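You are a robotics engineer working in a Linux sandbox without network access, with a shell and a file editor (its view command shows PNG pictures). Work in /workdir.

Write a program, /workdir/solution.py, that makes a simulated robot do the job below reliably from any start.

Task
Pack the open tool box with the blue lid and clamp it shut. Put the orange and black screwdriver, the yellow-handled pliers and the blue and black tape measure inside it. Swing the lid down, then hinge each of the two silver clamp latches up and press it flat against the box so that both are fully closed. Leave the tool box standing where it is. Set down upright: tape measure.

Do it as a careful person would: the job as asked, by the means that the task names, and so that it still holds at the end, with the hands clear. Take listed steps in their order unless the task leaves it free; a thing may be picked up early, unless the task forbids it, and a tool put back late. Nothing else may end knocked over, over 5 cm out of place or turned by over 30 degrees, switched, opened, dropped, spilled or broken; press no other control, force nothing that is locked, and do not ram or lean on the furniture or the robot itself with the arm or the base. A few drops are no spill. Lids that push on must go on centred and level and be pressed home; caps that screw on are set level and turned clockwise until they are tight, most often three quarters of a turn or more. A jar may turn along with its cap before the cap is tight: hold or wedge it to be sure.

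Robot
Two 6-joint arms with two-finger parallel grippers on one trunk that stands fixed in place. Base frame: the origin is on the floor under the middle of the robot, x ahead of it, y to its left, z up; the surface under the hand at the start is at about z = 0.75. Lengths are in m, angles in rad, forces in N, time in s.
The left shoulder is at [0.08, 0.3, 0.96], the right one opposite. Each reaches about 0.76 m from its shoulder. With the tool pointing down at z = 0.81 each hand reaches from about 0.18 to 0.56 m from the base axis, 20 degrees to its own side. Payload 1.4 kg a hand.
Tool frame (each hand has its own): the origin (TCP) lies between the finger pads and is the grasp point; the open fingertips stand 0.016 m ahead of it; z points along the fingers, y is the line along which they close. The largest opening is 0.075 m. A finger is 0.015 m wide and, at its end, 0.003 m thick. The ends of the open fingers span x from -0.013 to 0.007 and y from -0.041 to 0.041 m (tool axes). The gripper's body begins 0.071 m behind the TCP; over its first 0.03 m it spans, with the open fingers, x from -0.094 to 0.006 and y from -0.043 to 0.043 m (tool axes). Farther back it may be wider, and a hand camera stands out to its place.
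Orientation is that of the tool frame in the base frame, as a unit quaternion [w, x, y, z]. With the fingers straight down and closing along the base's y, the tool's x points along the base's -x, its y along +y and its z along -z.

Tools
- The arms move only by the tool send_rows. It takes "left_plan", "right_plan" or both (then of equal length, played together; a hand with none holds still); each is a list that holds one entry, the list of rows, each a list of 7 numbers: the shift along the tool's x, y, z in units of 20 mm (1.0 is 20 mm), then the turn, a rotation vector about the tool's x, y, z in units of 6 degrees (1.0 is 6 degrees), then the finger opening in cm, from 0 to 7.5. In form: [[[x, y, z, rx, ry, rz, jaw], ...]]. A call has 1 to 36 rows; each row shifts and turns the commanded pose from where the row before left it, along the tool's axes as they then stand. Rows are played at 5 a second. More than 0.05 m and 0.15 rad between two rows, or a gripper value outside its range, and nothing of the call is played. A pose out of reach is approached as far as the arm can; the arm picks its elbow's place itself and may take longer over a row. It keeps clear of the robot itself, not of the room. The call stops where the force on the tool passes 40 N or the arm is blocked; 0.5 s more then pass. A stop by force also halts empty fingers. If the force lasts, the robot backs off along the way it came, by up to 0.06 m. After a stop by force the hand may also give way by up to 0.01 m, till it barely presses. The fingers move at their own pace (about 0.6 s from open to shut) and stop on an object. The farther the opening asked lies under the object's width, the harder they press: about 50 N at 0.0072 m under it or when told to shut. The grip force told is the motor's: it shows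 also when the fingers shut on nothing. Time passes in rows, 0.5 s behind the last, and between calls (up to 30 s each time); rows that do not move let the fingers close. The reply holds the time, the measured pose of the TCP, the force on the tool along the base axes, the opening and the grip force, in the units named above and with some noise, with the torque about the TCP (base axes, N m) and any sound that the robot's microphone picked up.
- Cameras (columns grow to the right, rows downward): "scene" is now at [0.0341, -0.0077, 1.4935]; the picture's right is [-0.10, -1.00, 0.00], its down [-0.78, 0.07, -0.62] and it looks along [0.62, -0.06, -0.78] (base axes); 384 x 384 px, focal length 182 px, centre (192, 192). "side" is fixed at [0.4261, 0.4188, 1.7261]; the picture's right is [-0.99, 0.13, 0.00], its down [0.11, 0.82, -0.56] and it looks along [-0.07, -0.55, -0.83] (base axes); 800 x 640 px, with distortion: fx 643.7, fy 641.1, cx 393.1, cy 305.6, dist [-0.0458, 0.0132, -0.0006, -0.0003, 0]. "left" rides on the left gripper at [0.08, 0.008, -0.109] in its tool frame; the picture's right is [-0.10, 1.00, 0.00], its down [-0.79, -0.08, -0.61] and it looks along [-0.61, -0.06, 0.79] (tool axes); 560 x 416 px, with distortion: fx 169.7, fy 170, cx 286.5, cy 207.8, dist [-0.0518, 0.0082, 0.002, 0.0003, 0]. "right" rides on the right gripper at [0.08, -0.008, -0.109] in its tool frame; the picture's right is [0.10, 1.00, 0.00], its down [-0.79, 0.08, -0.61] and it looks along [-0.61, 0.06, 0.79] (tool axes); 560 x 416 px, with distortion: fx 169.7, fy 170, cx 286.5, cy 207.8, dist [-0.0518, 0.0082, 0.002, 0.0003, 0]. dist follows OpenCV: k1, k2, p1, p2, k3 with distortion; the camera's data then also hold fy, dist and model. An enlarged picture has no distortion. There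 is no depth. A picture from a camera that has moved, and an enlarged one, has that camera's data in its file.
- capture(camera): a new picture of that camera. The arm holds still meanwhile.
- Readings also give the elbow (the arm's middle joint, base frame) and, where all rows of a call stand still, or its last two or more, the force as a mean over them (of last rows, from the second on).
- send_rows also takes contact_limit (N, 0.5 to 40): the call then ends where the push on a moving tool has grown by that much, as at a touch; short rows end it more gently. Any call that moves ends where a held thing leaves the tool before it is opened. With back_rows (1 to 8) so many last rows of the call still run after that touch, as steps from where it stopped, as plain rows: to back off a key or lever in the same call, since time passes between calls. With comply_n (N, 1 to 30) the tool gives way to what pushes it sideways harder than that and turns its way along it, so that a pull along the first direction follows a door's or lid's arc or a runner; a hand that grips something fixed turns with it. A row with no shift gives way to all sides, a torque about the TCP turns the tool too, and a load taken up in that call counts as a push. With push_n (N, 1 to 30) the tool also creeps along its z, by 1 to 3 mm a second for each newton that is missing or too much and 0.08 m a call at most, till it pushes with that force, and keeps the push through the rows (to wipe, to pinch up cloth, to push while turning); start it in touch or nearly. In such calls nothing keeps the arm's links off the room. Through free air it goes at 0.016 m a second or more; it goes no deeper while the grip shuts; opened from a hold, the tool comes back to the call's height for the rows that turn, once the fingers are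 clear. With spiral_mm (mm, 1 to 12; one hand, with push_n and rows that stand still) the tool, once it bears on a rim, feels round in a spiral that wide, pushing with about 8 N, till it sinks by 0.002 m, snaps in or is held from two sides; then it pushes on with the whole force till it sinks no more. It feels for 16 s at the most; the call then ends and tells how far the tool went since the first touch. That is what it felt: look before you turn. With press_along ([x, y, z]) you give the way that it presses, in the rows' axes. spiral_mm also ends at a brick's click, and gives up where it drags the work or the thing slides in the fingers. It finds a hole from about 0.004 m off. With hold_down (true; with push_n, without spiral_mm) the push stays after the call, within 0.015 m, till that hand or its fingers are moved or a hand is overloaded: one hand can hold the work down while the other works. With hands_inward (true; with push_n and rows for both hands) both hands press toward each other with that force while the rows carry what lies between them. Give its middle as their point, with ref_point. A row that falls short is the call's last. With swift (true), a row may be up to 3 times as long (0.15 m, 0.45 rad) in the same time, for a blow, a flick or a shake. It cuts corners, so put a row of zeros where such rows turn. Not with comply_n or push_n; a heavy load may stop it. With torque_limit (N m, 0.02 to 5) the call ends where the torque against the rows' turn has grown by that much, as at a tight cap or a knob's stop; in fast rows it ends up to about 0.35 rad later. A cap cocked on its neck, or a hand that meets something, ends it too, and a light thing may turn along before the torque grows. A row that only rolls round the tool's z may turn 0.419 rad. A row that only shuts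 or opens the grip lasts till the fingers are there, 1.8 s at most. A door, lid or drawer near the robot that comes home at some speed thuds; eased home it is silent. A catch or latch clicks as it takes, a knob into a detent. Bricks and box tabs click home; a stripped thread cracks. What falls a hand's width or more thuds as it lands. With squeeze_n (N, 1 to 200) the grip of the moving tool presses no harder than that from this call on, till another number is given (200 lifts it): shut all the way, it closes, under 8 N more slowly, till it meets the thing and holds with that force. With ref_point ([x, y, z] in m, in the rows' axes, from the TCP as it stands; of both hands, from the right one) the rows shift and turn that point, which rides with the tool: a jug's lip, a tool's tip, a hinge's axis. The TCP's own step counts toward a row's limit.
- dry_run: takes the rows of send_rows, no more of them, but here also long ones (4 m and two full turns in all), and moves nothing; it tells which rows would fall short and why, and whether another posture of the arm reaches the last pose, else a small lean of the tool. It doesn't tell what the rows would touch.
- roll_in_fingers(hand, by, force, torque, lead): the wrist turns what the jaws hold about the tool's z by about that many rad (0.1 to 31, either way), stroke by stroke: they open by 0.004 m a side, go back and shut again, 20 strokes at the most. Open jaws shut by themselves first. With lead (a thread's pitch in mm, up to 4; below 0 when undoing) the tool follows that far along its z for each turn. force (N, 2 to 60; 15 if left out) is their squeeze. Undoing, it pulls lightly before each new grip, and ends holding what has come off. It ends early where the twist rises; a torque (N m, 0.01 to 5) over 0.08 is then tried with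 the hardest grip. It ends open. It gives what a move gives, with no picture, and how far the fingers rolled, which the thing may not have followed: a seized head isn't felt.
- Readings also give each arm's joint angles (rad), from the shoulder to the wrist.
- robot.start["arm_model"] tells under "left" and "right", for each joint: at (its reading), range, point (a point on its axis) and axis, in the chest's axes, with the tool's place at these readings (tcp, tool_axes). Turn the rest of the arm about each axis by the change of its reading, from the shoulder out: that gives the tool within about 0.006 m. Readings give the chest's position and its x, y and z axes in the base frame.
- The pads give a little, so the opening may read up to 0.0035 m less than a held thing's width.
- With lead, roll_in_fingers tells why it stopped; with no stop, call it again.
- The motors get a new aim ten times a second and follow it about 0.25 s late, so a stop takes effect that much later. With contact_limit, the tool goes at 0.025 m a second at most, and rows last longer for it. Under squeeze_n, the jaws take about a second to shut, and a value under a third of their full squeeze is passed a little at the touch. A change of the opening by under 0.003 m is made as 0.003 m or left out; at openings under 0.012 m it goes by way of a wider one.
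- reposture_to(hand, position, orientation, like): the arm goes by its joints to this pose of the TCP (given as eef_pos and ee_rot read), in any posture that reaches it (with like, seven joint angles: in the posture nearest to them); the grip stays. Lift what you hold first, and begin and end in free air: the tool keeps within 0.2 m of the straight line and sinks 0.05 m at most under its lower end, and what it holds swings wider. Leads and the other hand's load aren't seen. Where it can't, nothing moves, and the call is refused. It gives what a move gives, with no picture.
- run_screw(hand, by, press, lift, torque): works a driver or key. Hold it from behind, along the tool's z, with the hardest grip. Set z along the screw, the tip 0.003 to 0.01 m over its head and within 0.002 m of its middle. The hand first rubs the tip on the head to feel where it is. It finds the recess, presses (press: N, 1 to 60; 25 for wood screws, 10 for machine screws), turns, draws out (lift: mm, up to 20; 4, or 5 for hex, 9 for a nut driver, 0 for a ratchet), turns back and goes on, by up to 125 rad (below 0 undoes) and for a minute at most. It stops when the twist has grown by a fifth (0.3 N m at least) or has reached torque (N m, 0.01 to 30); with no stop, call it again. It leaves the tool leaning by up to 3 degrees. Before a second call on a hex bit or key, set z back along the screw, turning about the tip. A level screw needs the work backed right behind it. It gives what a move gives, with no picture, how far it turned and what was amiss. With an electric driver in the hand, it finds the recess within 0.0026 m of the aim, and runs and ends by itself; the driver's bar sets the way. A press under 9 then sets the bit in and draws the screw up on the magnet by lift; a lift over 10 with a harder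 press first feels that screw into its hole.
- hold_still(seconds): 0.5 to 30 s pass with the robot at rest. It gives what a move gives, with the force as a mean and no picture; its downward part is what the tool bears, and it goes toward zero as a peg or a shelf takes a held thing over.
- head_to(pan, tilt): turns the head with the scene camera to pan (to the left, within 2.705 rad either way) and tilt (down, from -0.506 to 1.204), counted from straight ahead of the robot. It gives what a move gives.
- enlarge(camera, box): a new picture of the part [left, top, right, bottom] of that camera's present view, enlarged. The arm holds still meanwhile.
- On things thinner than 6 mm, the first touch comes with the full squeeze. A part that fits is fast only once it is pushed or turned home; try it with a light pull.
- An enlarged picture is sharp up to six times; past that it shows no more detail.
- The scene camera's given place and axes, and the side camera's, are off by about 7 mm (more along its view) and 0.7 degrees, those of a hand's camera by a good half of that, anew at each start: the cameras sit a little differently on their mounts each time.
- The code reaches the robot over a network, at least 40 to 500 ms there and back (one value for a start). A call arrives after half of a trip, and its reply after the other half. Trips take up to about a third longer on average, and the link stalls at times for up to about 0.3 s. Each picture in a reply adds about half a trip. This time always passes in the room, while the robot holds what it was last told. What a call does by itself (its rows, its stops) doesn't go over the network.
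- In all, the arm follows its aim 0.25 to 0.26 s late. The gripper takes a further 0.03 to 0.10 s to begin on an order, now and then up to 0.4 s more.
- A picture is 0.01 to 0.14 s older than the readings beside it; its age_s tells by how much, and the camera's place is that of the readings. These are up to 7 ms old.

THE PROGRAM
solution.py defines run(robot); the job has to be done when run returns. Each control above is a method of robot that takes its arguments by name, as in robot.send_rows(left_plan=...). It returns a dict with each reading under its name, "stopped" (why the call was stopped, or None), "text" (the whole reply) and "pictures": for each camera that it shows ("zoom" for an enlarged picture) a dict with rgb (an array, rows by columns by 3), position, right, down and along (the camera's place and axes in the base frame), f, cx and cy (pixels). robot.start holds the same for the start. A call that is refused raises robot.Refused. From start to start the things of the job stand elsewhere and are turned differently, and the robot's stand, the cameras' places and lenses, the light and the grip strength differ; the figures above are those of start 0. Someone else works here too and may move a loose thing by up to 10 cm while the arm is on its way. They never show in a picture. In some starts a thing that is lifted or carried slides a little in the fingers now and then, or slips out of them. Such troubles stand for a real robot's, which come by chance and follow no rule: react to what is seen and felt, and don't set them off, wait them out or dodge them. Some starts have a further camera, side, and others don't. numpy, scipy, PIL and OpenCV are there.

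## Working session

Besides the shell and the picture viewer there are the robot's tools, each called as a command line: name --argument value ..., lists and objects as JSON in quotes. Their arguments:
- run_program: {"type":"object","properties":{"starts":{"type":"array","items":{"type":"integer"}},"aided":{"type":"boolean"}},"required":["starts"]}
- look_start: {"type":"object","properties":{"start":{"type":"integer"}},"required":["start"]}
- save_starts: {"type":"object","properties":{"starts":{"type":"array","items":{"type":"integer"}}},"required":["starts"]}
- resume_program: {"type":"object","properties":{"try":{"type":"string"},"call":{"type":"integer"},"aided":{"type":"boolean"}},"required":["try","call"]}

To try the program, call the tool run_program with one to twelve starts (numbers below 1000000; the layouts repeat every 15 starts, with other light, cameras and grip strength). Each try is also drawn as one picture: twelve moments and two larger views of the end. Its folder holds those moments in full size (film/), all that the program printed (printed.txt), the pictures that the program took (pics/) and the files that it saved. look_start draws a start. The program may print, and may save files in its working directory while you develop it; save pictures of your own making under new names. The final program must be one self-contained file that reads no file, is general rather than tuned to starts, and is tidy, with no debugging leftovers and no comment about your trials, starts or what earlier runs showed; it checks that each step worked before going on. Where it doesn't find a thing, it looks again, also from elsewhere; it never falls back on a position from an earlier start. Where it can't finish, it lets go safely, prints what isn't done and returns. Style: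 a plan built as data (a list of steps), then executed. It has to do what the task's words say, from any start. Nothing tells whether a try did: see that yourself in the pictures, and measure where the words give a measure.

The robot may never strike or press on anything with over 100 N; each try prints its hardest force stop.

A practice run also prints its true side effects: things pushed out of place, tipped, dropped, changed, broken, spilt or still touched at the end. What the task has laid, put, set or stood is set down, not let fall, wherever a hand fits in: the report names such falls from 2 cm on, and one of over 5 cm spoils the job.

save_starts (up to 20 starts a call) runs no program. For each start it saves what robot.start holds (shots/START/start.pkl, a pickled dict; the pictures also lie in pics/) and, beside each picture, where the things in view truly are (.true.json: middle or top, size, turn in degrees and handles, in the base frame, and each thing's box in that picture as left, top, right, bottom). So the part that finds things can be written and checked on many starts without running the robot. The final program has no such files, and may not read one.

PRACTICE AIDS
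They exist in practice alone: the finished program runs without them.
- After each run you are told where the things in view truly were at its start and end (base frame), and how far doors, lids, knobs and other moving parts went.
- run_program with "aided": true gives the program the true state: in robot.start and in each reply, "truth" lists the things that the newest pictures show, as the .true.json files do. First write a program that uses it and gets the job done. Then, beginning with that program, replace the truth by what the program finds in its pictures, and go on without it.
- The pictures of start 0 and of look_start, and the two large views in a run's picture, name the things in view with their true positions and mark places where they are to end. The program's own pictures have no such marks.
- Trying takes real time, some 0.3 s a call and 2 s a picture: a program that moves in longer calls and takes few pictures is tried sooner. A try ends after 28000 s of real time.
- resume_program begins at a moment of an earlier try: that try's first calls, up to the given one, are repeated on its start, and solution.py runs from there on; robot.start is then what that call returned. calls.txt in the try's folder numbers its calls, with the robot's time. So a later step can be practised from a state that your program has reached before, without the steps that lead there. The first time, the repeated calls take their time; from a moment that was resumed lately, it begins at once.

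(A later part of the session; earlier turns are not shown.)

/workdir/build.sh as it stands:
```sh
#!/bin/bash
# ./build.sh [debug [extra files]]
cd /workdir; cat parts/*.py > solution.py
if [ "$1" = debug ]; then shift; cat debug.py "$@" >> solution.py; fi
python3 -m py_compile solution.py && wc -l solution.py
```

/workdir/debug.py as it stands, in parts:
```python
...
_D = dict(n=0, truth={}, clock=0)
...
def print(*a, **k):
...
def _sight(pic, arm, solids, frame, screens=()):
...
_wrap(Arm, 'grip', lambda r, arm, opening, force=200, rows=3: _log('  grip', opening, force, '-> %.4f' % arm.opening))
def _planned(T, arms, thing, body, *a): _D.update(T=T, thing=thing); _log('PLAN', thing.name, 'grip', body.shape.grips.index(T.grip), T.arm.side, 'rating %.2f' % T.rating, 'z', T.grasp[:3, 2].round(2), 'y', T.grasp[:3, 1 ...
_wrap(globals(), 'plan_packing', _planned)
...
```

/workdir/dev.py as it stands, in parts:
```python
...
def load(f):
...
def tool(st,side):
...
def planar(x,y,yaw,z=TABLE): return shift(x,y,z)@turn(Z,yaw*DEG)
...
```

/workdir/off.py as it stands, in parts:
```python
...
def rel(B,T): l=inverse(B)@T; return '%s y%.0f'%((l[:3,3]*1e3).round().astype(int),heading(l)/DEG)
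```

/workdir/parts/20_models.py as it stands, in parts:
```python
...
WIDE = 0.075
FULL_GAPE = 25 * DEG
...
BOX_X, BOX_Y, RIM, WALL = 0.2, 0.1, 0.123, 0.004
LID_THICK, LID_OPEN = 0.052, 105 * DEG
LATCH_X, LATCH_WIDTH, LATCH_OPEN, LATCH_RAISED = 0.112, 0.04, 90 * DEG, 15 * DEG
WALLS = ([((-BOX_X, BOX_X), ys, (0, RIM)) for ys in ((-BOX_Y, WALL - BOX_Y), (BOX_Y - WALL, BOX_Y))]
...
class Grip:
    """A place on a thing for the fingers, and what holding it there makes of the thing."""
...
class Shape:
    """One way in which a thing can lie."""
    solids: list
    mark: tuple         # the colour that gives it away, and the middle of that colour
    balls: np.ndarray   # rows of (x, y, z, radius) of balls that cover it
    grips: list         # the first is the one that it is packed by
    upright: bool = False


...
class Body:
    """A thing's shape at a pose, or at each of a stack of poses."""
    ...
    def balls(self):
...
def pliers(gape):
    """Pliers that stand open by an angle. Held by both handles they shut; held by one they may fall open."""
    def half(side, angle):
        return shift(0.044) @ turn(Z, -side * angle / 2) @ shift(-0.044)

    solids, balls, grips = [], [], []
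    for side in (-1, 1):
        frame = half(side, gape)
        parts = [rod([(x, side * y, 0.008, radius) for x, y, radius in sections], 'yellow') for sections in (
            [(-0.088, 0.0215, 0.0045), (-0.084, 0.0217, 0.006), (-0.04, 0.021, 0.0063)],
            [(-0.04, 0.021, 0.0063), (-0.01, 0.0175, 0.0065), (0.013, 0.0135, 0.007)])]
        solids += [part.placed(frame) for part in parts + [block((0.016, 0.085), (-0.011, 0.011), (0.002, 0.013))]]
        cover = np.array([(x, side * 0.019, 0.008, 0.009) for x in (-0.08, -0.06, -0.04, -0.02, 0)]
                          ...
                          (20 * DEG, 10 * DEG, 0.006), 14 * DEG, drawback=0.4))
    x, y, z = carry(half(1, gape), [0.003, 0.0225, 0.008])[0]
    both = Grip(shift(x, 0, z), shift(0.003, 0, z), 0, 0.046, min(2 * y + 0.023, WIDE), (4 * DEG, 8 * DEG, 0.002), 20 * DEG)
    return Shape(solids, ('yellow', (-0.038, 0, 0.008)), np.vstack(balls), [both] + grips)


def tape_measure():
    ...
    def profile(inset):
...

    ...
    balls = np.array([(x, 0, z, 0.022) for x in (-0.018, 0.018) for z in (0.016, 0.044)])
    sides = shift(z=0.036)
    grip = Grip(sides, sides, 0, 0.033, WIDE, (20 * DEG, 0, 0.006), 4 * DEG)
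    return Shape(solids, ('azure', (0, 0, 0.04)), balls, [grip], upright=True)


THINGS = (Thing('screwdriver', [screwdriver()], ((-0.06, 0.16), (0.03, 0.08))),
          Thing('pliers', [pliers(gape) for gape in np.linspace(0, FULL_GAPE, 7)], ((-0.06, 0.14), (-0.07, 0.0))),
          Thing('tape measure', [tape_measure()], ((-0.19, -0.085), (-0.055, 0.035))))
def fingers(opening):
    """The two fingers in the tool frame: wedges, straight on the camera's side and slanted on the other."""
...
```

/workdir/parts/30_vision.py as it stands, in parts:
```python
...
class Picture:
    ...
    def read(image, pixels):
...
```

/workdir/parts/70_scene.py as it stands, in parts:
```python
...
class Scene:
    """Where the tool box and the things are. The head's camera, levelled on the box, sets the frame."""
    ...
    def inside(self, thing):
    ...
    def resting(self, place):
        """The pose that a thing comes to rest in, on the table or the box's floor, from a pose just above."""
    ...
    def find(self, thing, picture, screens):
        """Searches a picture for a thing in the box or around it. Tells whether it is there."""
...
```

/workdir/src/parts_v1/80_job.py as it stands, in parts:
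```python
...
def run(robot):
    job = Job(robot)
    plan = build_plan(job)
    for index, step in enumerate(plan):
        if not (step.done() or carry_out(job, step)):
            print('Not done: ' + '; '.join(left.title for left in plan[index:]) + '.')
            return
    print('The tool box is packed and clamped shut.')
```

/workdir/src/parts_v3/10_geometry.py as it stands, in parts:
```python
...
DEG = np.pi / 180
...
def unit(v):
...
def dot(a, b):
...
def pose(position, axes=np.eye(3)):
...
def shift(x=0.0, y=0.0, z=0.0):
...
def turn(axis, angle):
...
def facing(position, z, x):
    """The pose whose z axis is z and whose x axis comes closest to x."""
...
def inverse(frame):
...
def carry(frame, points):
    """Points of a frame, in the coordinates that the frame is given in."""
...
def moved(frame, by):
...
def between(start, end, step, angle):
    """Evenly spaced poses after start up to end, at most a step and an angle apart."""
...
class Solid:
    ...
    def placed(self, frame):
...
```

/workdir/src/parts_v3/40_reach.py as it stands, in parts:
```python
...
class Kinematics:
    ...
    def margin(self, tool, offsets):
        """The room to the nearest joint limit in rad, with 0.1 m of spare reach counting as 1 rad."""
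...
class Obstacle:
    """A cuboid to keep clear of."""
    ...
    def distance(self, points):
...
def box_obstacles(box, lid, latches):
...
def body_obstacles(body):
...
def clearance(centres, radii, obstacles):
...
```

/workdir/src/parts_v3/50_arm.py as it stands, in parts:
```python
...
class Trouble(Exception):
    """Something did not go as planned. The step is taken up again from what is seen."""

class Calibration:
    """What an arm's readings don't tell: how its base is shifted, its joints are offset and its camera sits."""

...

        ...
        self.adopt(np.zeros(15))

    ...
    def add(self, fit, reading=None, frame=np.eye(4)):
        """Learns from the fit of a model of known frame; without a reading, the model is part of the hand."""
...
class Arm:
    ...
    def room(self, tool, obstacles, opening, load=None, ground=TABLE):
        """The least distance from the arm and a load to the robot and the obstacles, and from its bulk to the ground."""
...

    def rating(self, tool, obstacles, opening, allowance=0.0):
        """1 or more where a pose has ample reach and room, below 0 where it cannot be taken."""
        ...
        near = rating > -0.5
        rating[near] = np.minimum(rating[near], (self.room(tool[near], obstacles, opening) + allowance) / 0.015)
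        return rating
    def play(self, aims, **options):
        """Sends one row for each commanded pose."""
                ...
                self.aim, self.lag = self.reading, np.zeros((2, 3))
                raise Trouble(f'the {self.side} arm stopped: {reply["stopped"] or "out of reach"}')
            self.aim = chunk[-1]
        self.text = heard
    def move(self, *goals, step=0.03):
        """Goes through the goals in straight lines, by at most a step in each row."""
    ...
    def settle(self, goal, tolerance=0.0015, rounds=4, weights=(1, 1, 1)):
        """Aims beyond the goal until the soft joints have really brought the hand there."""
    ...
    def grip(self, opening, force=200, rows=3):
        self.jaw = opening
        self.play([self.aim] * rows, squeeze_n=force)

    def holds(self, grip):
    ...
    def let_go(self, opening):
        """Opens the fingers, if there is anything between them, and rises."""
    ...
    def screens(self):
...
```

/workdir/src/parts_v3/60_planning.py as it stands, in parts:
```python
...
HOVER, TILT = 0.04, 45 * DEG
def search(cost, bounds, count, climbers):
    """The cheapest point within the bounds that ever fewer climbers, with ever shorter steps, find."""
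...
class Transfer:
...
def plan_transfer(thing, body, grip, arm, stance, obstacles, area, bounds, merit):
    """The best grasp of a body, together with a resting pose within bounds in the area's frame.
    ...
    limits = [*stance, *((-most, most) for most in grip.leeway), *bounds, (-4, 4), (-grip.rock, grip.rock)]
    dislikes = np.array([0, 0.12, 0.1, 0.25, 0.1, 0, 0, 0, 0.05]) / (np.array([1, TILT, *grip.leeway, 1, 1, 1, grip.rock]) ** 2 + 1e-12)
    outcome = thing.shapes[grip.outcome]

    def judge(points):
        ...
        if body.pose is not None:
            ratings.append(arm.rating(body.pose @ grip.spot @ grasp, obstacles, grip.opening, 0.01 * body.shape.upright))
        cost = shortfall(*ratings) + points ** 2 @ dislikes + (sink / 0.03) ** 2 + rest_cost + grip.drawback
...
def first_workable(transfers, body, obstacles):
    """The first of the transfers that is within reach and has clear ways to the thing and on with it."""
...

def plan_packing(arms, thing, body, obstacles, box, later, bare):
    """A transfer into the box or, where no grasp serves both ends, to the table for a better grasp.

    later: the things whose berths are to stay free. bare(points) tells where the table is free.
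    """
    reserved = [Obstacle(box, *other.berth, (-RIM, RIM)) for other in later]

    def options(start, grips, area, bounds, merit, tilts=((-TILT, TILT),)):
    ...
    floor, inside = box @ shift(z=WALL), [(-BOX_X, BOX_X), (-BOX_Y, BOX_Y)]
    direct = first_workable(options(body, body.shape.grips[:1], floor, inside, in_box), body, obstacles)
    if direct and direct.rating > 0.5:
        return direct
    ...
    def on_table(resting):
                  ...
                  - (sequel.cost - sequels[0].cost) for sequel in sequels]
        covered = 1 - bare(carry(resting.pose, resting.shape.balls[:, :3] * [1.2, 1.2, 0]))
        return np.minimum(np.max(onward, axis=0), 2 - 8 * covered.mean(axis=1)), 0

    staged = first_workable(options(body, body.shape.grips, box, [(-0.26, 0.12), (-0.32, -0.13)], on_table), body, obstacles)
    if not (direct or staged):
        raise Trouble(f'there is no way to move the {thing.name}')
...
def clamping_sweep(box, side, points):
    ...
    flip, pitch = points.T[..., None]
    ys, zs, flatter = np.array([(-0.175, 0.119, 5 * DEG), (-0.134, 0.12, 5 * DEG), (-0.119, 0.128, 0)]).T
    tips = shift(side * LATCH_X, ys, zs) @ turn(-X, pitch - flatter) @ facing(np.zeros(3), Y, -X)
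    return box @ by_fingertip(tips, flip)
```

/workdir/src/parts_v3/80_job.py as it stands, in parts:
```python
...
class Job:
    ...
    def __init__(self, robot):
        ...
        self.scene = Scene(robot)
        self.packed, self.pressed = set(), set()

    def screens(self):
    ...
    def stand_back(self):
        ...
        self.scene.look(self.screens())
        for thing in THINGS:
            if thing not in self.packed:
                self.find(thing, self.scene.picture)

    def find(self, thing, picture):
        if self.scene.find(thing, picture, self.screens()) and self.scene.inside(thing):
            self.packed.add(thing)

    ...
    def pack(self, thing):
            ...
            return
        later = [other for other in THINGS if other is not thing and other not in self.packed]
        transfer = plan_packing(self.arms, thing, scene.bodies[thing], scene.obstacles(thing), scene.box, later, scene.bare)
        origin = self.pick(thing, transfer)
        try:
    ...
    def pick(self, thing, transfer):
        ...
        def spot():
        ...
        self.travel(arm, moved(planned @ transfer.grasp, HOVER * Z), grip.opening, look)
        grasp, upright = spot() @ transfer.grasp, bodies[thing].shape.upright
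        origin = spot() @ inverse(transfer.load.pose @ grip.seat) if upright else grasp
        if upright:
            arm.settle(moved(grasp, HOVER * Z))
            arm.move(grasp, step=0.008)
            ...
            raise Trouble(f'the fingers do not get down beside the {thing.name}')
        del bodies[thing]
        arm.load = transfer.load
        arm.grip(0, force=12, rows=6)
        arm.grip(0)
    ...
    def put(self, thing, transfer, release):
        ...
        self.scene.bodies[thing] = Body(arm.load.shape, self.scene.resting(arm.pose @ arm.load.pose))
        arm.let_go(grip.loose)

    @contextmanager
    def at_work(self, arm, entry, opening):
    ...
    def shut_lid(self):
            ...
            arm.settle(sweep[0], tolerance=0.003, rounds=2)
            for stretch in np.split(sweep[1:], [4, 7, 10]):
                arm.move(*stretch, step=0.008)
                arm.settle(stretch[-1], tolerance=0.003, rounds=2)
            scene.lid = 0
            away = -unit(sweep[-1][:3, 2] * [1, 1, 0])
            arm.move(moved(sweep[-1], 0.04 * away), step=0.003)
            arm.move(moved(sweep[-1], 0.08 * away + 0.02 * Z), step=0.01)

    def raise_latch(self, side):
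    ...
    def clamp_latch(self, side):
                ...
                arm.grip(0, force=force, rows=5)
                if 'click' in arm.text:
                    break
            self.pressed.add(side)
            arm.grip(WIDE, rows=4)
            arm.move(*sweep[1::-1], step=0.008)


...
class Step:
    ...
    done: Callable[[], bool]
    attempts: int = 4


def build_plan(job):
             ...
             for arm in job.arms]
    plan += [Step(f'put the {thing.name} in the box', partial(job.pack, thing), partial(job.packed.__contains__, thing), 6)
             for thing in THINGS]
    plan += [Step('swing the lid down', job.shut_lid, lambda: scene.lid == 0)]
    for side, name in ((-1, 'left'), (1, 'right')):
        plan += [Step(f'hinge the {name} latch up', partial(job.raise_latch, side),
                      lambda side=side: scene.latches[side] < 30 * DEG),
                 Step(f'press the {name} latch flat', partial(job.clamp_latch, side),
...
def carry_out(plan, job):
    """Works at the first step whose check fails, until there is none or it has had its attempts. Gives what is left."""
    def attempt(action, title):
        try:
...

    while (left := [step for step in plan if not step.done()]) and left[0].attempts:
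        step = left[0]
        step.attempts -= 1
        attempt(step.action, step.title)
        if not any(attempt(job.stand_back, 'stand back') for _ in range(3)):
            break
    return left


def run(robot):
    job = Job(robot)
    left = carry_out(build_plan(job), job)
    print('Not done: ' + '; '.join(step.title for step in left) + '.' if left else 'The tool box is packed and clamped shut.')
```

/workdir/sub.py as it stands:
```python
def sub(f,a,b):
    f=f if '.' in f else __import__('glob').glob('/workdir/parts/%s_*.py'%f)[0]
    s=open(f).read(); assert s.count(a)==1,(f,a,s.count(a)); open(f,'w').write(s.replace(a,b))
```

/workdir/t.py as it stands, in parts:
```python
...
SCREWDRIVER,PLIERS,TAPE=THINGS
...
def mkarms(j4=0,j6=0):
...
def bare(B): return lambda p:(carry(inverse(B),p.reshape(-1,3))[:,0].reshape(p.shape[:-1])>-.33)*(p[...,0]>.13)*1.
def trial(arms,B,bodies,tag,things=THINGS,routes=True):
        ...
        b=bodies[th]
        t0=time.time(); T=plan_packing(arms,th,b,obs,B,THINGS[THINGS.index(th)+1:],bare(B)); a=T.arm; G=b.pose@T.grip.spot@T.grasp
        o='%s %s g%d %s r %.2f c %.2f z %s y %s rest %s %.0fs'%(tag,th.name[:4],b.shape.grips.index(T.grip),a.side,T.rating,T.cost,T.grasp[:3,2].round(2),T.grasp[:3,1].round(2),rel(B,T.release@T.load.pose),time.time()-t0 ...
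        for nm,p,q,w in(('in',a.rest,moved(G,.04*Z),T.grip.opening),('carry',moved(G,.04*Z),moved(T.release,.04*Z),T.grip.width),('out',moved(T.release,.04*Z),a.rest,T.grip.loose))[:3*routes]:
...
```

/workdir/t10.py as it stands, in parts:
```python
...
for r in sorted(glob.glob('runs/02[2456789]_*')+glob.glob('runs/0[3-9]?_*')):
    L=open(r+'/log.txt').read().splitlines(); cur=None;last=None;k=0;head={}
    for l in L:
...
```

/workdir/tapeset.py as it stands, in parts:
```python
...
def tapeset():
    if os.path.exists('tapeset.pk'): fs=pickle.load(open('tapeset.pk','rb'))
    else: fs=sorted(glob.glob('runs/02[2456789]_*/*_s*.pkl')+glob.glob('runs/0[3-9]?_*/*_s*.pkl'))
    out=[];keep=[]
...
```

```bash
cd /workdir && export OMP_NUM_THREADS=1 OPENBLAS_NUM_THREADS=1 && python3 - <<'E'
from sub import sub
sub('50','''    def rating(self, tool, obstacles, opening, allowance=0.0):''','''    def rating(self, tool, obstacles, opening, ample=0.015):''')
sub('50','''np.minimum(rating[near], (self.room(tool[near], obstacles, opening) + allowance) / 0.015)''','''np.minimum(rating[near], self.room(tool[near], obstacles, opening) / ample)''')
sub('60','''            ratings.append(arm.rating(body.pose @ grip.spot @ grasp, obstacles, grip.opening, 0.01 * body.shape.upright))''','''            ample = 0.006 if body.shape.upright else 0.015
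            ratings.append(arm.rating(body.pose @ grip.spot @ grasp, obstacles, grip.opening, ample))''')
E
cat > t16.py <<'E'
__name__='x'
exec(open('t.py').read())
from dataclasses import replace
arms=mkarms(); B=planar(*LAY[1],-45); sh=TAPE.shapes[0]
obs=box_obstacles(B,LID_OPEN,{-1:LATCH_OPEN,1:LATCH_OPEN})
def G(z,lean,op=WIDE): return Grip(shift(z=z),shift(z=z),0,.033,op,(lean*DEG,0,.006),4*DEG)
e=shift(z=.03)@turn(Z,np.pi/2)
grips={'36/20':G(.036,20),'36/28':G(.036,28),'50/20':G(.05,20),'50/20/60':G(.05,20,.06),'50/28':G(.05,28),'56/20/55':G(.056,20,.055),'end':Grip(e,e,0,.071,WIDE,(0,0,.002),4*DEG)}
for gap in (15,10,6,2):
    body=Body(sh,B@shift(-.216-gap/1e3)@turn(Z,-np.pi/2)); o='gap %d'%gap
    for n,g in grips.items():
        Ts=[plan_transfer(TAPE,body,g,a,[(f,f),(-TILT,TILT)],obs,B,[(-.3,.12),(-.32,-.13)],lambda r:(2+0*r.pose[:,0,0],0)) for a in arms for f in(0,np.pi)]
        T=min(Ts,key=lambda t:t.cost); P=body.pose@g.spot@T.grasp
        o+=' | %s %s r%.2f room %.0f z%s'%(n,T.arm.side[0],T.rating,1e3*T.arm.room(P,obs,g.opening),T.grasp[:2,2].round(1))
    print(o,flush=True)
E
time python3 t16.py
```

```text
gap 15 | 36/20 l r1.02 room 6 z[-0.   0.3] | 36/28 l r1.38 room 8 z[0.  0.4] | 50/20 l r1.39 room 8 z[-0.   0.3] | 50/20/60 l r1.39 room 8 z[-0.   0.3] | 50/28 l r1.39 room 8 z[-0.   0.3] | 56/20/55 l r1.39 room 8 z[0.  0.2] | end l r1.39 room 8 z[0.6 0. ]
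gap 10 | 36/20 l r0.19 room 1 z[-0.   0.3] | 36/28 l r1.38 room 8 z[0.  0.5] | 50/20 l r0.98 room 6 z[0.  0.3] | 50/20/60 l r1.39 room 8 z[-0.   0.3] | 50/28 l r1.39 room 8 z[0.  0.4] | 56/20/55 l r1.39 room 8 z[0.  0.3] | end l r1.39 room 8 z[0.7 0. ]
gap 6 | 36/20 l r-0.48 room -3 z[0.  0.3] | 36/28 l r0.88 room 5 z[-0.   0.5] | 50/20 r r0.88 room 5 z[-0.3 -0.3] | 50/20/60 l r1.39 room 8 z[-0.   0.3] | 50/28 l r1.39 room 8 z[-0.   0.4] | 56/20/55 l r1.39 room 8 z[-0.   0.3] | end l r1.39 room 8 z[0.7 0. ]
gap 2 | 36/20 r r-0.50 room -13 z[-0.1  0. ] | 36/28 l r0.22 room 1 z[0.  0.5] | 50/20 r r0.89 room 5 z[-0.3 -0.3] | 50/20/60 r r0.90 room 5 z[-0.3 -0.3] | 50/28 l r1.31 room 8 z[-0.   0.5] | 56/20/55 l r1.28 room 8 z[-0.1 -0.1] | end l r1.20 room 7 z[0.7 0. ]
real	0m25.188s
user	0m24.678s
sys	0m0.484s
```

```bash
cd /workdir && export OMP_NUM_THREADS=1 OPENBLAS_NUM_THREADS=1 && cat > t17.py <<'E'
import re
exec(open('off.py').read())
for r in sorted(glob.glob('runs/02[2456789]_*')+glob.glob('runs/0[3-9]?_*')):
    L=open(r+'/log.txt').read().splitlines(); o=None
    for l in L:
        if 'PLAN' in l or '=====' in l:
            if o and '->' in o: print(o)
            o=None
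        if 'PLAN pliers grip 0' in l: o=r[5:]+' '+re.search(r'(left|right)',l).group(1)[0]+' '+re.search(r'z \[.*?\] y \[.*?\]',l).group(0)
        if o is None: continue
        m=re.search(r'(\d+)s\]   grip 0 (12|200) -> (\S+)',l)
        if m: o+=' ->%s'%m.group(3)[3:]; t0=int(m.group(1))
        m=re.search(r'(\d+)s\] (\d+_sight.pkl).*INHAND off (\[.*?\])',l)
        if m: d=pickle.load(open(r+'/'+m.group(2),'rb')); o+=' | %ds %.1f %s'%(int(m.group(1))-t0,d['opening']*1e3,m.group(3).replace('.',''))
        if 'TEXT stopped' in l: o+=' SLIP'
E
python3 t17.py; ls runs/024_start0 runs/024_start0/film | head -120 | tr '\n' ' '
```

```text
022_start10 r z [-0.28  0.01 -0.96] y [-0.02  1.    0.01] ->480 ->475 | 1s 47.5 [ -1 -14  -4] | 11s 47.5 [-1  1  2] | 15s 47.5 [-2  1  1]
022_start12 l z [-0.71  0.01 -0.71] y [-0.05 -1.    0.04] ->482 ->479 | 2s 47.6 [  7 -12  -8] | 7s 47.9 [  5 -13  -5] | 13s 47.9 [  5 -10  -4]
022_start7 r z [-0.29  0.03 -0.96] y [0.03 1.   0.02] ->488 ->483 | 2s 48.3 [ -7 -16  -5] | 9s 48.3 [-9 -9 -0] | 14s 48.3 [-10  -9   0]
022_start8 r z [ 0.68  0.03 -0.74] y [-0.    1.    0.04] ->476 ->471 | 2s 47.1 [-11 -21   1] | 9s 47.1 [-12   4  -1] | 14s 46.9 [-10   5  -0]
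022_start9 r z [-0.32  0.01 -0.95] y [0.01 1.   0.  ] ->454 ->448 | 2s 44.8 [-15 -25  -4] | 8s 44.8 [-25 -16  -2] | 12s 44.8 [-25 -16  -2]
024_start0 l z [ 0.05  0.07 -1.  ] y [-0.06 -1.   -0.07] ->490 ->484 | 2s 48.4 [-0  5 -0] | 10s 47.5 [-18  -4  -3] | 14s 47.5 [-16  -3  -3]
024_start0 r z [ 0.58 -0.04 -0.81] y [-0.03  1.   -0.06] ->490 ->484 SLIP ->000
024_start0 r z [ 0.49  0.   -0.87] y [-0.04  1.   -0.02] ->484 ->480 SLIP ->000
024_start0 r z [ 0.61  0.05 -0.79] y [-0.08  1.    0.  ] ->490 ->483 | 2s 48.3 [-11  -6  -2] | 9s 48.1 [  3 -22  -5] | 14s 48.1 [  6 -22  -8]
024_start1 r z [-0.28 -0.04 -0.96] y [-0.01  1.   -0.03] ->459 ->456 | 2s 45.6 [ -8 -11  -5] | 8s 45.6 [ -7 -10  -1] | 13s 45.6 [ -7 -11   0]
024_start2 r z [-0.22 -0.02 -0.98] y [-0.02  1.   -0.02] ->469 ->465 | 2s 46.5 [-16  -5  -7] | 8s 46.5 [-11   0   1] | 13s 46.5 [-12   1  -1]
024_start3 l z [-0.71  0.06 -0.71] y [-0.03 -1.   -0.05] ->471 ->467 | 1s 46.7 [  0 -13  -1] | 7s 46.7 [ -4 -10  -1] | 11s 46.7 [ -5 -12  -2]
024_start4 l z [-0.69  0.03 -0.73] y [-0.03 -1.   -0.01] ->488 ->480 | 2s 48.0 [ 7  3 -2] | 9s 48.0 [14 -5 -6] | 14s 48.0 [14 -6 -5]
024_start6 r z [ 0.26  0.02 -0.97] y [ 0.01 -1.   -0.02] ->491 ->486 | 2s 48.6 [-6  0 -3] | 12s 48.6 [ -6 -19  -0] | 17s 48.6 [ -5 -19   0]
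025_start11 l z [-0.7  -0.03 -0.71] y [ 0.   -1.    0.04] ->458 ->451 | 2s 45.1 [-10  -8   0] SLIP ->000
025_start13 l z [-0.68 -0.01 -0.73] y [ 0.01 -1.   -0.  ] ->480 ->476 SLIP ->000
025_start13 l z [-0.69 -0.03 -0.72] y [ 0.02 -1.    0.02] ->478 ->476 | 3s 47.6 [-0 -4 -3] | 11s 47.6 [ 2 -8 -1] | 17s 47.6 [ 3 -7 -5]
025_start14 r z [-0.41 -0.01 -0.91] y [-0.04  1.    0.01] ->474 ->469 | 2s 46.9 [-4 -9 -7] | 7s 46.9 [-7 -7 -1] | 13s 46.9 [-5 -9  0]
025_start21 r z [-0.22  0.03 -0.98] y [-0.02 -1.   -0.02] ->485 ->482 | 2s 48.2 [ -5 -10  -1] | 8s 48.2 [ -5 -11   2] | 11s 48.2 [-5 -9  0]
025_start5 l z [-0.64  0.   -0.77] y [ 0.01 -1.   -0.02] ->472 ->464 | 2s 46.6 [-9 -7 -0] | 10s 46.6 [-7 -7  1] | 14s 46.6 [-7 -8  1]
025_start5 r z [-0.43  0.01 -0.91] y [ 0.05  1.   -0.01] ->481 ->475 | 2s 47.5 [-5 -9 -3] | 7s 47.5 [-3 -8 -2] | 14s 47.5 [-3 -8 -1]
runs/024_start0: 001_scene.pkl 002_scene.pkl 003_scene.pkl 004_learn.pkl 005_learn.pkl 006_learn.pkl 007_learn.pkl 008_learn.pkl 009_learn.pkl 010_learn.pkl 011_scene.pkl 012_scene.pkl 013_learn.pkl 014_learn.pkl 015_learn.pkl 016_learn.pkl 017_learn.pkl 018_learn.pkl 019_learn.pkl 020_scene.pkl 021_scene.pkl 022_sight.pkl 023_sight.pkl 024_scene.pkl 025_sight.pkl 026_sight.pkl 027_sight.pkl 028_sight.pkl 029_sight.pkl 030_scene.pkl 031_sight.pkl 032_sight.pkl 033_sight.pkl 034_sight.pkl 035_sight.pkl 036_scene.pkl 037_sight.pkl 038_sight.pkl 039_scene.pkl 040_sight.pkl 041_sight.pkl 042_scene.pkl 043_sight.pkl 044_sight.pkl 045_sight.pkl 046_sight.pkl 047_sight.pkl 048_scene.pkl 049_sight.pkl 050_sight.pkl 051_sight.pkl 052_sight.pkl 053_sight.pkl 054_scene.pkl 055_sight.pkl 056_sight.pkl 057_scene.pkl 058_sight.pkl 059_sight.pkl 060_scene.pkl 061_sight.pkl 062_sight.pkl 063_scene.pkl 064_sight.pkl 065_sight.pkl 066_scene.pkl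 067_sight.pkl 068_sight.pkl 069_scene.pkl calls.txt film film.png log.txt pics printed.txt solution.py  runs/024_start0/film: 00_0s.png 01_28s.png 02_55s.png 03_88s.png 04_119s.png 05_168s.png 06_204s.png 07_286s.png 08_364s.png 09_457s.png 10_567s.png 11_673s.png 
```

```bash
cd /workdir && export OMP_NUM_THREADS=1 OPENBLAS_NUM_THREADS=1 && python3 - <<'E'
from sub import sub
# pliers and tape grips
sub('20','''    x, y, z = carry(half(1, gape), [0.003, 0.0225, 0.008])[0]
    both = Grip(shift(x, 0, z), shift(0.003, 0, z), 0, 0.046, min(2 * y + 0.023, WIDE), (4 * DEG, 8 * DEG, 0.002), 20 * DEG)
''','''    # The wider they gape, the nearer to the joint the fingers have to go to get round both handles.
    along, width = (np.interp(gape, [0, FULL_GAPE], ends) for ends in ([-0.015, 0.003], [0.052, 0.047]))
    x, _, z = carry(half(1, gape), [along, width / 2, 0.008])[0]
    both = Grip(shift(x, 0, z), shift(along, 0, z), 0, width, WIDE, (4 * DEG, 8 * DEG, 0.002), 20 * DEG)
''')
sub('20','''    sides = shift(z=0.036)
    grip = Grip(sides, sides, 0, 0.033, WIDE, (20 * DEG, 0, 0.006), 4 * DEG)
    return Shape(solids, ('azure', (0, 0, 0.04)), balls, [grip], upright=True)
''','''    grips = [Grip(shift(z=z), shift(z=z), 0, 0.033, WIDE, (lean * DEG, 0, 0.006), 4 * DEG, drawback)
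             for z, lean, drawback in ((0.04, 20, 0), (0.05, 28, 0.4))]
    return Shape(solids, ('azure', (0, 0, 0.04)), balls, grips, upright=True)
''')
sub('20','''    grips: list         # the first is the one that it is packed by
''','''    grips: list         # the first is the best one to pack it by
''')
sub('20','90 * DEG, 15 * DEG','90 * DEG, 13 * DEG')
sub('60','''    direct = first_workable(options(body, body.shape.grips[:1], floor, inside, in_box), body, obstacles)
''','''    packing_grips = [grip for grip in body.shape.grips if grip.outcome == 0]
    direct = first_workable(options(body, packing_grips, floor, inside, in_box), body, obstacles)
''')
sub('60','''    dislikes = np.array([0, 0.12, 0.1, 0.25, 0.1, 0, 0, 0, 0.05]) / (np.array([1, TILT, *grip.leeway, 1, 1, 1, grip.rock]) ** 2 + 1e-12)
''','''    dislikes = np.array([0, 0.25, 0.1, 0.25, 0.1, 0, 0, 0, 0.05])
    dislikes /= np.array([1, TILT, *grip.leeway, 1, 1, 1, grip.rock]) ** 2 + 1e-12
''')
sub('60','''    ys, zs, flatter = np.array([(-0.175, 0.119, 5 * DEG), (-0.134, 0.12, 5 * DEG), (-0.119, 0.128, 0)]).T
    tips = shift(side * LATCH_X, ys, zs) @ turn(-X, pitch - flatter) @ facing(np.zeros(3), Y, -X)
''','''    ys, zs, flatter = np.array([(-0.175, 0.114, 5), (-0.148, 0.114, 5), (-0.134, 0.12, 5), (-0.119, 0.128, 0)]).T
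    tips = shift(side * LATCH_X, ys, zs) @ turn(-X, pitch - flatter * DEG) @ facing(np.zeros(3), Y, -X)
''')
# slips
sub('50','''class Calibration:''','''class Slip(Trouble):
    """What the fingers held has left them."""


class Calibration:''')
sub('50','''                raise Trouble(f'the {self.side} arm stopped: {reply["stopped"] or "out of reach"}')
''','''                if 'left the tool' in self.text:
                    raise Slip(f'the {self.side} hand lost what it held')
                raise Trouble(f'the {self.side} arm stopped: {reply["stopped"] or "out of reach"}')
''')
sub('50','''        self.jaw = opening
        self.play([self.aim] * rows, squeeze_n=force)
''','''        """Works the fingers. A thing that shifts as they close is not lost yet: their opening tells."""
        self.jaw = opening
        with suppress(Slip):
            self.play([self.aim] * rows, squeeze_n=force)
''')
# job
sub('80','''        self.packed, self.pressed = set(), set()
''','''        self.placed = set()   # things that a hand has set down where they are
        self.packed = set()   # those of them that have then been seen in the box
        self.pressed = set()  # the latches that have been pressed
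''')
sub('80','''            if thing not in self.packed:
                self.find(thing, self.scene.picture)
''','''            if thing not in self.packed and self.scene.lid > 80 * DEG:
                self.find(thing, self.scene.picture)
''')
sub('80','''        if self.scene.find(thing, picture, self.screens()) and self.scene.inside(thing):
''','''        if self.scene.find(thing, picture, self.screens()) and self.scene.inside(thing) and thing in self.placed:
''')
sub('80','''        later = [other for other in THINGS if other is not thing and other not in self.packed]
        transfer = plan_packing(self.arms, thing, scene.bodies[thing], scene.obstacles(thing), scene.box, later, scene.bare)
''','''        later = [other for other in THINGS if other is not thing and not scene.inside(other)]
        transfer = plan_packing(self.arms, thing, scene, later)
''')
sub('60','''def plan_packing(arms, thing, body, obstacles, box, later, bare):
    """A transfer into the box or, where no grasp serves both ends, to the table for a better grasp.

    later: the things whose berths are to stay free. bare(points) tells where the table is free.
    """
''','''def plan_packing(arms, thing, scene, later):
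    """A transfer into the box or, where no grasp serves both ends, to the table for a better grasp.

    later: the things whose berths are to stay free.
    """
    body, obstacles, box = scene.bodies[thing], scene.obstacles(thing), scene.box
''')
sub('60','covered = 1 - bare(','covered = 1 - scene.bare(')
sub('60','''    staged = first_workable(options(body, body.shape.grips, box, [(-0.26, 0.12), (-0.32, -0.13)], on_table), body, obstacles)
''','''    in_front = [(-0.26, 0.12), (-0.32, -0.13)]
    staged = first_workable(options(body, body.shape.grips, box, in_front, on_table), body, obstacles)
''')
sub('80','''        del bodies[thing]
''','''        del bodies[thing]
        self.placed.discard(thing)
''')
sub('80','''        arm.let_go(grip.loose)

''','''        self.placed.add(thing)
        arm.let_go(grip.loose)

''')
sub('80','''        grasp, upright = spot() @ transfer.grasp, bodies[thing].shape.upright
''','''        grasp, upright = spot() @ transfer.grasp, bodies[thing].shape.upright
        if arm.room(grasp, self.scene.obstacles(thing), grip.opening) < -0.003:
            raise Trouble(f'there is no room for the hand beside the {thing.name}')
''')
sub('80','''            for stretch in np.split(sweep[1:], [4, 7, 10]):
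                arm.move(*stretch, step=0.008)
                arm.settle(stretch[-1], tolerance=0.003, rounds=2)
            scene.lid = 0
            away = -unit(sweep[-1][:3, 2] * [1, 1, 0])
            arm.move(moved(sweep[-1], 0.04 * away), step=0.003)
            arm.move(moved(sweep[-1], 0.08 * away + 0.02 * Z), step=0.01)
''','''            arm.move(*sweep[1:-1], step=0.008)
            # Under the lid's weight the hand hangs below its aim, so the last stretch goes by its height.
            for goal in between(sweep[-2], moved(sweep[-1], -0.012 * Z), 0.004, 1):
                arm.move(goal)
                if arm.pose[2, 3] < sweep[-1][2, 3] + 0.002:
                    break
            scene.lid = 0
            away = -unit(goal[:3, 2] * [1, 1, 0])
            arm.move(moved(goal, 0.04 * away), step=0.003)
            arm.move(moved(goal, 0.08 * away + 0.02 * Z), step=0.01)
''')
sub('80','''                if 'click' in arm.text:
                    break
            self.pressed.add(side)
            arm.grip(WIDE, rows=4)
            arm.move(*sweep[1::-1], step=0.008)
''','''                if arm.opening < 0.05:
                    raise Trouble('the fingers slipped off the latch')
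                if 'click' in arm.text:
                    break
            self.pressed.add(side)
            arm.grip(WIDE, rows=4)
            arm.move(*sweep[-2::-1], step=0.008)
''')
sub('80','''    attempts: int = 4
''','''    attempts: int = 4
    vital: bool = True  # whether the later steps have to wait for it
''')
sub('80','''    plan += [Step(f'put the {thing.name} in the box', partial(job.pack, thing), partial(job.packed.__contains__, thing), 6)
             for thing in THINGS]
''','''    for thing in THINGS:
        plan += [Step(f'put the {thing.name} in the box', partial(job.pack, thing), partial(scene.inside, thing), 8),
                 Step(f'set the {thing.name} down there by hand', partial(job.pack, thing),
                      lambda thing=thing: thing in job.packed, vital=False)]
''')
sub('80','scene.latches[side] < 30 * DEG','scene.latches[side] < 26 * DEG')
sub('80','''    """Works at the first step whose check fails, until there is none or it has had its attempts. Gives what is left."""
''','''    """Works at the first step whose check fails, until there is none or a vital one has had its attempts."""
''')
sub('80','''    while (left := [step for step in plan if not step.done()]) and left[0].attempts:
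        step = left[0]
        step.attempts -= 1
        attempt(step.action, step.title)
        if not any(attempt(job.stand_back, 'stand back') for _ in range(3)):
            break
    return left
''','''    while (due := [step for step in plan if not step.done() and (step.attempts or step.vital)]) and due[0].attempts:
        due[0].attempts -= 1
        attempt(due[0].action, due[0].title)
        if not any(attempt(job.stand_back, 'stand back') for _ in range(3)):
            break
''')
sub('80','''    left = carry_out(build_plan(job), job)
    print('Not done: ' + '; '.join(step.title for step in left) + '.' if left else 'The tool box is packed and clamped shut.')
''','''    plan = build_plan(job)
    carry_out(plan, job)
    left = [step.title for step in plan if not step.done()]
    print(f'Not done: {"; ".join(left)}.' if left else 'The tool box is packed and clamped shut.')
''')
sub('debug.py','''def _planned(T, arms, thing, body, *a): _D.update''','''def _planned(T, arms, thing, scene, *a): body = scene.bodies[thing]; _D.update''')
sub('t.py','''T=plan_packing(arms,th,b,obs,B,THINGS[THINGS.index(th)+1:],bare(B))''','''sc=Scene(None); sc.box,sc.bodies,sc.bare=B,bodies,bare(B); T=plan_packing(arms,th,sc,THINGS[THINGS.index(th)+1:])''')
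E
./build.sh debug; (python3 t.py 0 1 3 & python3 t.py 5 6 3:-4; wait) | cut -c1-170
```

```text
1676 solution.py
0 scre g0 right r 1.15 c 0.45 z [-0.6  -0.33 -0.73] y [ 0.32 -0.93  0.15] rest [107  41   5] y173 2s | m0.34 r15 | m0.45 r21 | m0.36 r35
5 scre g0 right r 1.34 c 0.27 z [-0.59 -0.07 -0.81] y [-0.02 -0.99  0.1 ] rest [80 45  5] y177 2s | m0.34 r27 | m0.32 r23 | m0.38 r30
5 plie g1 left r 0.72 c 0.91 z [-0.19  0.18 -0.96] y [-0.01 -0.98 -0.18] rest [-257 -252    1] y151 19s | m0.29 r25 | m0.40 r31 | m0.36 r46
0 plie g0 left r 0.96 c 0.56 z [-0.06  0.07 -1.  ] y [-0.05 -1.   -0.07] rest [-258 -135    4] y139 21s | m0.19 r9 | m0.45 r13 | m0.38 r23
5 plie g0 right r 0.83 c 0.57 z [ 0.4  -0.01 -0.91] y [ 0.01 -1.    0.02] rest [  5 -12   6] y-5 2s | m0.24 r33 | m0.24 r17 | m0.19 r17
0 plie g0 right r 1.10 c 0.28 z [-0.32 -0.05 -0.95] y [-0.02  1.   -0.04] rest [  7 -11   6] y156 2s | m0.21 r23 | m0.38 r24 | m0.38 r19
5 tape g0 right r 1.12 c 0.36 z [-0.32  0.32 -0.89] y [-0.   -0.94 -0.34] rest [-127  -35    4] y-88 3s | m0.37 r7 | m0.40 r21 | m0.34 r33
0 tape g0 right r 1.24 c 0.13 z [-0.06  0.34 -0.94] y [-0.   -0.94 -0.34] rest [-136  -15    4] y-161 3s | m0.39 r7 | m0.31 r21 | m0.34 r34
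6 scre g0 right r 0.65 c 1.08 z [-0.58 -0.42 -0.7 ] y [ 0.45 -0.88  0.15] rest [95 38  4] y-175 2s | m0.27 r0 | m0.40 r12 | m0.38 r33
1 scre g0 right r 1.37 c 0.24 z [-0.61 -0.12 -0.78] y [ 0.07 -0.99  0.1 ] rest [98 49  5] y-177 2s | m0.38 r20 | m0.32 r22 | m0.38 r32
6 plie g1 left r 0.65 c 2.08 z [ 0.46  0.01 -0.89] y [-0.14  0.99 -0.06] rest [-131 -222    2] y-50 20s | m0.16 r1 | m0.17 r4 | m0.37 r22
1 plie g1 left r 0.77 c 0.81 z [-0.06  0.1  -0.99] y [-0.01 -1.   -0.1 ] rest [-249 -219    0] y119 19s | m0.29 r21 | m0.40 r20 | m0.37 r40
6 plie g0 right r 0.63 c 0.70 z [-0.03  0.   -1.  ] y [-0.05  1.    0.  ] rest [ 30 -34   4] y172 2s | m0.29 r25 | m0.16 r18 | m0.18 r19
1 plie g0 right r 0.87 c 0.45 z [-0.39  0.04 -0.92] y [0.01 1.   0.04] rest [ 30 -18   8] y162 2s | m0.28 r31 | m0.20 r20 | m0.21 r20
6 tape g0 right r 1.25 c 0.12 z [-0.01  0.34 -0.94] y [-0.   -0.94 -0.34] rest [-135  -10    4] y-177 3s | m0.34 r8 | m0.25 r21 | m0.37 r33
1 tape g0 right r 1.15 c 0.24 z [-0.28  0.33 -0.9 ] y [-0.   -0.94 -0.34] rest [-122  -28    4] y-91 3s | m0.23 r7 | m0.22 r24 | m0.38 r30
3:-4 scre g0 right r 1.04 c 0.88 z [-0.68 -0.16 -0.72] y [ 0.02 -0.98  0.2 ] rest [16 48  5] y178 2s | m0.31 r31 | m0.22 r22 | m0.28 r30
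3 scre g0 right r 1.09 c 0.54 z [-0.28  0.15 -0.95] y [ 0.46 -0.84 -0.28] rest [-28  52   5] y-14 2s | m0.38 r18 | m0.30 r23 | m0.35 r31
3:-4 plie g2 left r 0.29 c 1.78 z [-0.27  0.31 -0.91] y [ 0.05 -0.94 -0.34] rest [-259 -185    0] y-70 17s | m0.29 r11 | m0.36 r20 | m0.30 r32
3 plie g2 left r 0.38 c 1.58 z [-0.24  0.28 -0.93] y [ 0.01 -0.96 -0.3 ] rest [-148 -288    2] y-81 18s | m0.30 r13 | m0.42 r20 | m0.38 r30
3 plie g0 left r 0.47 c 1.99 z [ 0.71  0.03 -0.71] y [-0.06  1.   -0.01] rest [  0 -37   6] y6 19s | m0.40 r14 | m0.17 r13 | m0.20 r18
3:-4 plie g0 left r 0.34 c 2.70 z [ 0.71 -0.01 -0.71] y [0.02 1.   0.01] rest [ -5 -23   4] y3 21s | m0.30 r23 | m0.12 r9 | m0.16 r14
3 tape g0 left r 0.97 c 0.72 z [-0.41  0.31 -0.86] y [-0.   -0.94 -0.34] rest [-132   18    4] y-178 3s | m0.39 r7 | m0.40 r24 | m0.38 r33
3:-4 tape g1 right r 0.62 c 1.41 z [-0.46  0.29 -0.84] y [-0.   -0.95 -0.32] rest [-137  -31    4] y-88 3s | m0.18 r9 | m0.31 r22 | m0.30 r27
```

```bash
cd /workdir && export OMP_NUM_THREADS=1 OPENBLAS_NUM_THREADS=1 && cat > t18.py <<'E'
__name__='x'
exec(open('t.py').read())
from dataclasses import replace
for lay in (1,3):
  arms=mkarms(); B=planar(*LAY[lay],-45)
  sd=Body(SCREWDRIVER.shapes[0],B@shift(*{1:(.098,.049),3:(-.028,.052)}[lay],.004)@turn(Z,{1:-177,3:-14}[lay]*DEG))
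  obs=box_obstacles(B,LID_OPEN,{-1:LATCH_OPEN,1:LATCH_OPEN})+body_obstacles(sd); res=[Obstacle(B,*TAPE.berth,(-RIM,RIM))]
  def in_box(resting):
        centres, radii = resting.balls()
        off_berth = (centres.mean(axis=1) - carry(B, [*np.mean(PLIERS.berth, axis=1), 0]))[:, :2]
        return 1.2 + clearance(centres, radii, res) / 0.02, 40 * dot(off_berth, off_berth)
  for k in (0,6):
    g=PLIERS.shapes[k].grips[0]
    for w in (g.width,g.width-.005):
        gg=replace(g,width=w)
        Ts=[plan_transfer(PLIERS,Body(PLIERS.shapes[k],None),gg,a,[(f,f),(-TILT,TILT)],obs,B@shift(z=WALL),[(-.2,.2),(-.1,.1)],in_box) for a in arms for f in(0,np.pi)]
        for T in sorted(Ts,key=lambda t:t.cost)[:2]: print(lay,k,w,T.arm.side,'r %.2f c %.2f'%(T.rating,T.cost),T.grasp[:3,2].round(2),rel(B,T.release@T.load.pose),'margin %.2f room %.0f'%(T.arm.margin(T.release),1e3*T.arm.room(T.release,obs,gg.loose)))
E
python3 t18.py
```

```text
1 0 0.052 right r 0.84 c 0.59 [-0.43  0.04 -0.9 ] [  7 -11   8] y164 margin 0.36 room 13
1 0 0.052 left r 0.78 c 0.71 [ 0.7   0.02 -0.71] [ 16 -19   5] y10 margin 0.32 room 12
1 0 0.047 right r 0.87 c 0.38 [ 0.22 -0.02 -0.98] [ 15 -14   4] y-1 margin 0.22 room 13
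1 0 0.047 right r 0.92 c 0.42 [-0.28 -0.01 -0.96] [  8 -10   6] y167 margin 0.36 room 14
1 6 0.047 right r 0.94 c 0.35 [-0.39 -0.03 -0.92] [ 25 -14   7] y163 margin 0.43 room 14
1 6 0.047 left r 1.00 c 0.55 [-0.7   0.02 -0.71] [  9 -31   8] y-171 margin 0.30 room 15
1 6 0.042 right r 1.07 c 0.24 [-0.38 -0.03 -0.92] [ 31 -17   7] y162 margin 0.36 room 16
1 6 0.042 right r 1.00 c 0.29 [ 0.31 -0.02 -0.95] [ 20 -13   5] y-4 margin 0.25 room 15
3 0 0.052 left r 0.47 c 1.35 [ 0.71 -0.02 -0.71] [ 11 -28   5] y11 margin 0.30 room 7
3 0 0.052 right r 0.40 c 1.57 [ 0.55  0.   -0.84] [  7 -15   6] y-2 margin 0.22 room 6
3 0 0.047 left r 0.65 c 1.08 [ 0.71 -0.06 -0.71] [ 16 -35   7] y11 margin 0.27 room 10
3 0 0.047 right r 0.58 c 1.40 [ 0.54  0.06 -0.84] [  8 -13   4] y5 margin 0.21 room 9
3 6 0.047 left r 0.66 c 1.13 [-0.71  0.03 -0.71] [  5 -37   8] y-172 margin 0.24 room 10
3 6 0.047 right r 0.49 c 1.39 [-0.51 -0.08 -0.86] [  0 -15   8] y171 margin 0.25 room 7
3 6 0.042 left r 0.77 c 1.05 [-0.71  0.02 -0.71] [  5 -35   6] y-175 margin 0.20 room 12
3 6 0.042 right r 0.60 c 1.09 [-0.52  0.04 -0.85] [  5 -15   8] y174 margin 0.26 room 9
```

```bash
cd /workdir && export OMP_NUM_THREADS=1 OPENBLAS_NUM_THREADS=1 && cat >> t18.py <<'E'
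        T=min(Ts,key=lambda t:t.cost); c,r=T.arm.kinematics.balls(T.release,gg.loose); D=np.array([o.distance(c)-r for o in obs]); 
        for i in np.argsort(D.min(1))[:3]: j=D[i].argmin(); print('      obs',i,'%.0f'%(D[i,j]*1e3),'ball',carry(inverse(T.release),c[j])[0].round(3),r[j])
E
python3 t18.py | head -24; grep -h "PLAN" runs/024_start1/log.txt runs/022_start10/log.txt
```

```text
1 0 0.052 right r 0.84 c 0.59 [-0.43  0.04 -0.9 ] [  7 -11   8] y164 margin 0.36 room 13
1 0 0.052 left r 0.78 c 0.71 [ 0.7   0.02 -0.71] [ 16 -19   5] y10 margin 0.32 room 12
      obs 0 13 ball [-0.002  0.049 -0.058] 0.015
      obs 9 13 ball [-0.028 -0.042 -0.018] 0.008
      obs 8 18 ball [ 0.003 -0.037  0.013] 0.0025
1 0 0.047 right r 0.87 c 0.38 [ 0.22 -0.02 -0.98] [ 15 -14   4] y-1 margin 0.22 room 13
1 0 0.047 right r 0.92 c 0.42 [-0.28 -0.01 -0.96] [  8 -10   6] y167 margin 0.36 room 14
      obs 9 13 ball [-0.018 -0.037 -0.005] 0.0055
      obs 0 13 ball [-0.002  0.046 -0.058] 0.015
      obs 6 22 ball [-0.075  0.046 -0.058] 0.015
1 6 0.047 right r 0.94 c 0.35 [-0.39 -0.03 -0.92] [ 25 -14   7] y163 margin 0.43 room 14
1 6 0.047 left r 1.00 c 0.55 [-0.7   0.02 -0.71] [  9 -31   8] y-171 margin 0.30 room 15
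      obs 9 14 ball [-0.028 -0.04  -0.018] 0.008
      obs 0 15 ball [-0.002  0.046 -0.058] 0.015
      obs 8 19 ball [ 0.003 -0.034  0.013] 0.0025
1 6 0.042 right r 1.07 c 0.24 [-0.38 -0.03 -0.92] [ 31 -17   7] y162 margin 0.36 room 16
1 6 0.042 right r 1.00 c 0.29 [ 0.31 -0.02 -0.95] [ 20 -13   5] y-4 margin 0.25 room 15
      obs 9 16 ball [-0.028 -0.037 -0.018] 0.008
      obs 0 16 ball [-0.002  0.044 -0.058] 0.015
      obs 8 19 ball [ 0.003 -0.031  0.013] 0.0025
3 0 0.052 left r 0.47 c 1.35 [ 0.71 -0.02 -0.71] [ 11 -28   5] y11 margin 0.30 room 7
3 0 0.052 right r 0.40 c 1.57 [ 0.55  0.   -0.84] [  7 -15   6] y-2 margin 0.22 room 6
      obs 2 7 ball [ 0.088  0.    -0.117] 0.03
      obs 8 7 ball [-0.028  0.042 -0.018] 0.008
[49 142s] PLAN screwdriver grip 0 right rating 1.38 z [-0.61 -0.11 -0.78] y [ 0.09 -0.99  0.07] rest [103  35   5] y173
[81 198s] PLAN pliers grip 1 left rating 1.32 z [-0.    0.1  -0.99] y [-0.01 -0.99 -0.1 ] rest [-259 -218    0] y122
[118 271s] PLAN pliers grip 0 right rating 1.36 z [-0.28 -0.04 -0.96] y [-0.01  1.   -0.03] rest [26 -6  6] y167
[156 332s] PLAN tape measure grip 0 right rating 1.13 z [-0.24  0.33 -0.91] y [-0.   -0.94 -0.34] rest [-120  -31    4] y-92
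[51 155s] PLAN screwdriver grip 0 right rating 1.34 z [-0.59 -0.05 -0.81] y [ 0.02 -1.    0.05] rest [102  39   5] y171
[85 211s] PLAN pliers grip 1 left rating 1.27 z [-0.04  0.12 -0.99] y [-0.01 -0.99 -0.12] rest [-240 -232    0] y133
[126 288s] PLAN pliers grip 0 right rating 1.30 z [-0.32  0.03 -0.95] y [0.02 1.   0.02] rest [ 14 -10   4] y174
[131 310s] PLAN pliers grip 1 right rating 1.25 z [ 0.36  0.11 -0.93] y [-0.   -0.99 -0.12] rest [ -65 -279    0] y-46
[166 383s] PLAN pliers grip 0 right rating 1.29 z [-0.28  0.01 -0.96] y [-0.02  1.    0.01] rest [13 -9  4] y170
[202 442s] PLAN tape measure grip 0 right rating 1.09 z [-0.26  0.33 -0.91] y [-0.   -0.94 -0.34] rest [-121  -29    4] y-95
```

```bash
cd /workdir && python3 - <<'E'
from sub import sub
sub('20','min(self.width + 0.018, self.opening)','min(self.width + 0.016, self.opening)')
E
./build.sh debug
```

```text
1676 solution.py
```

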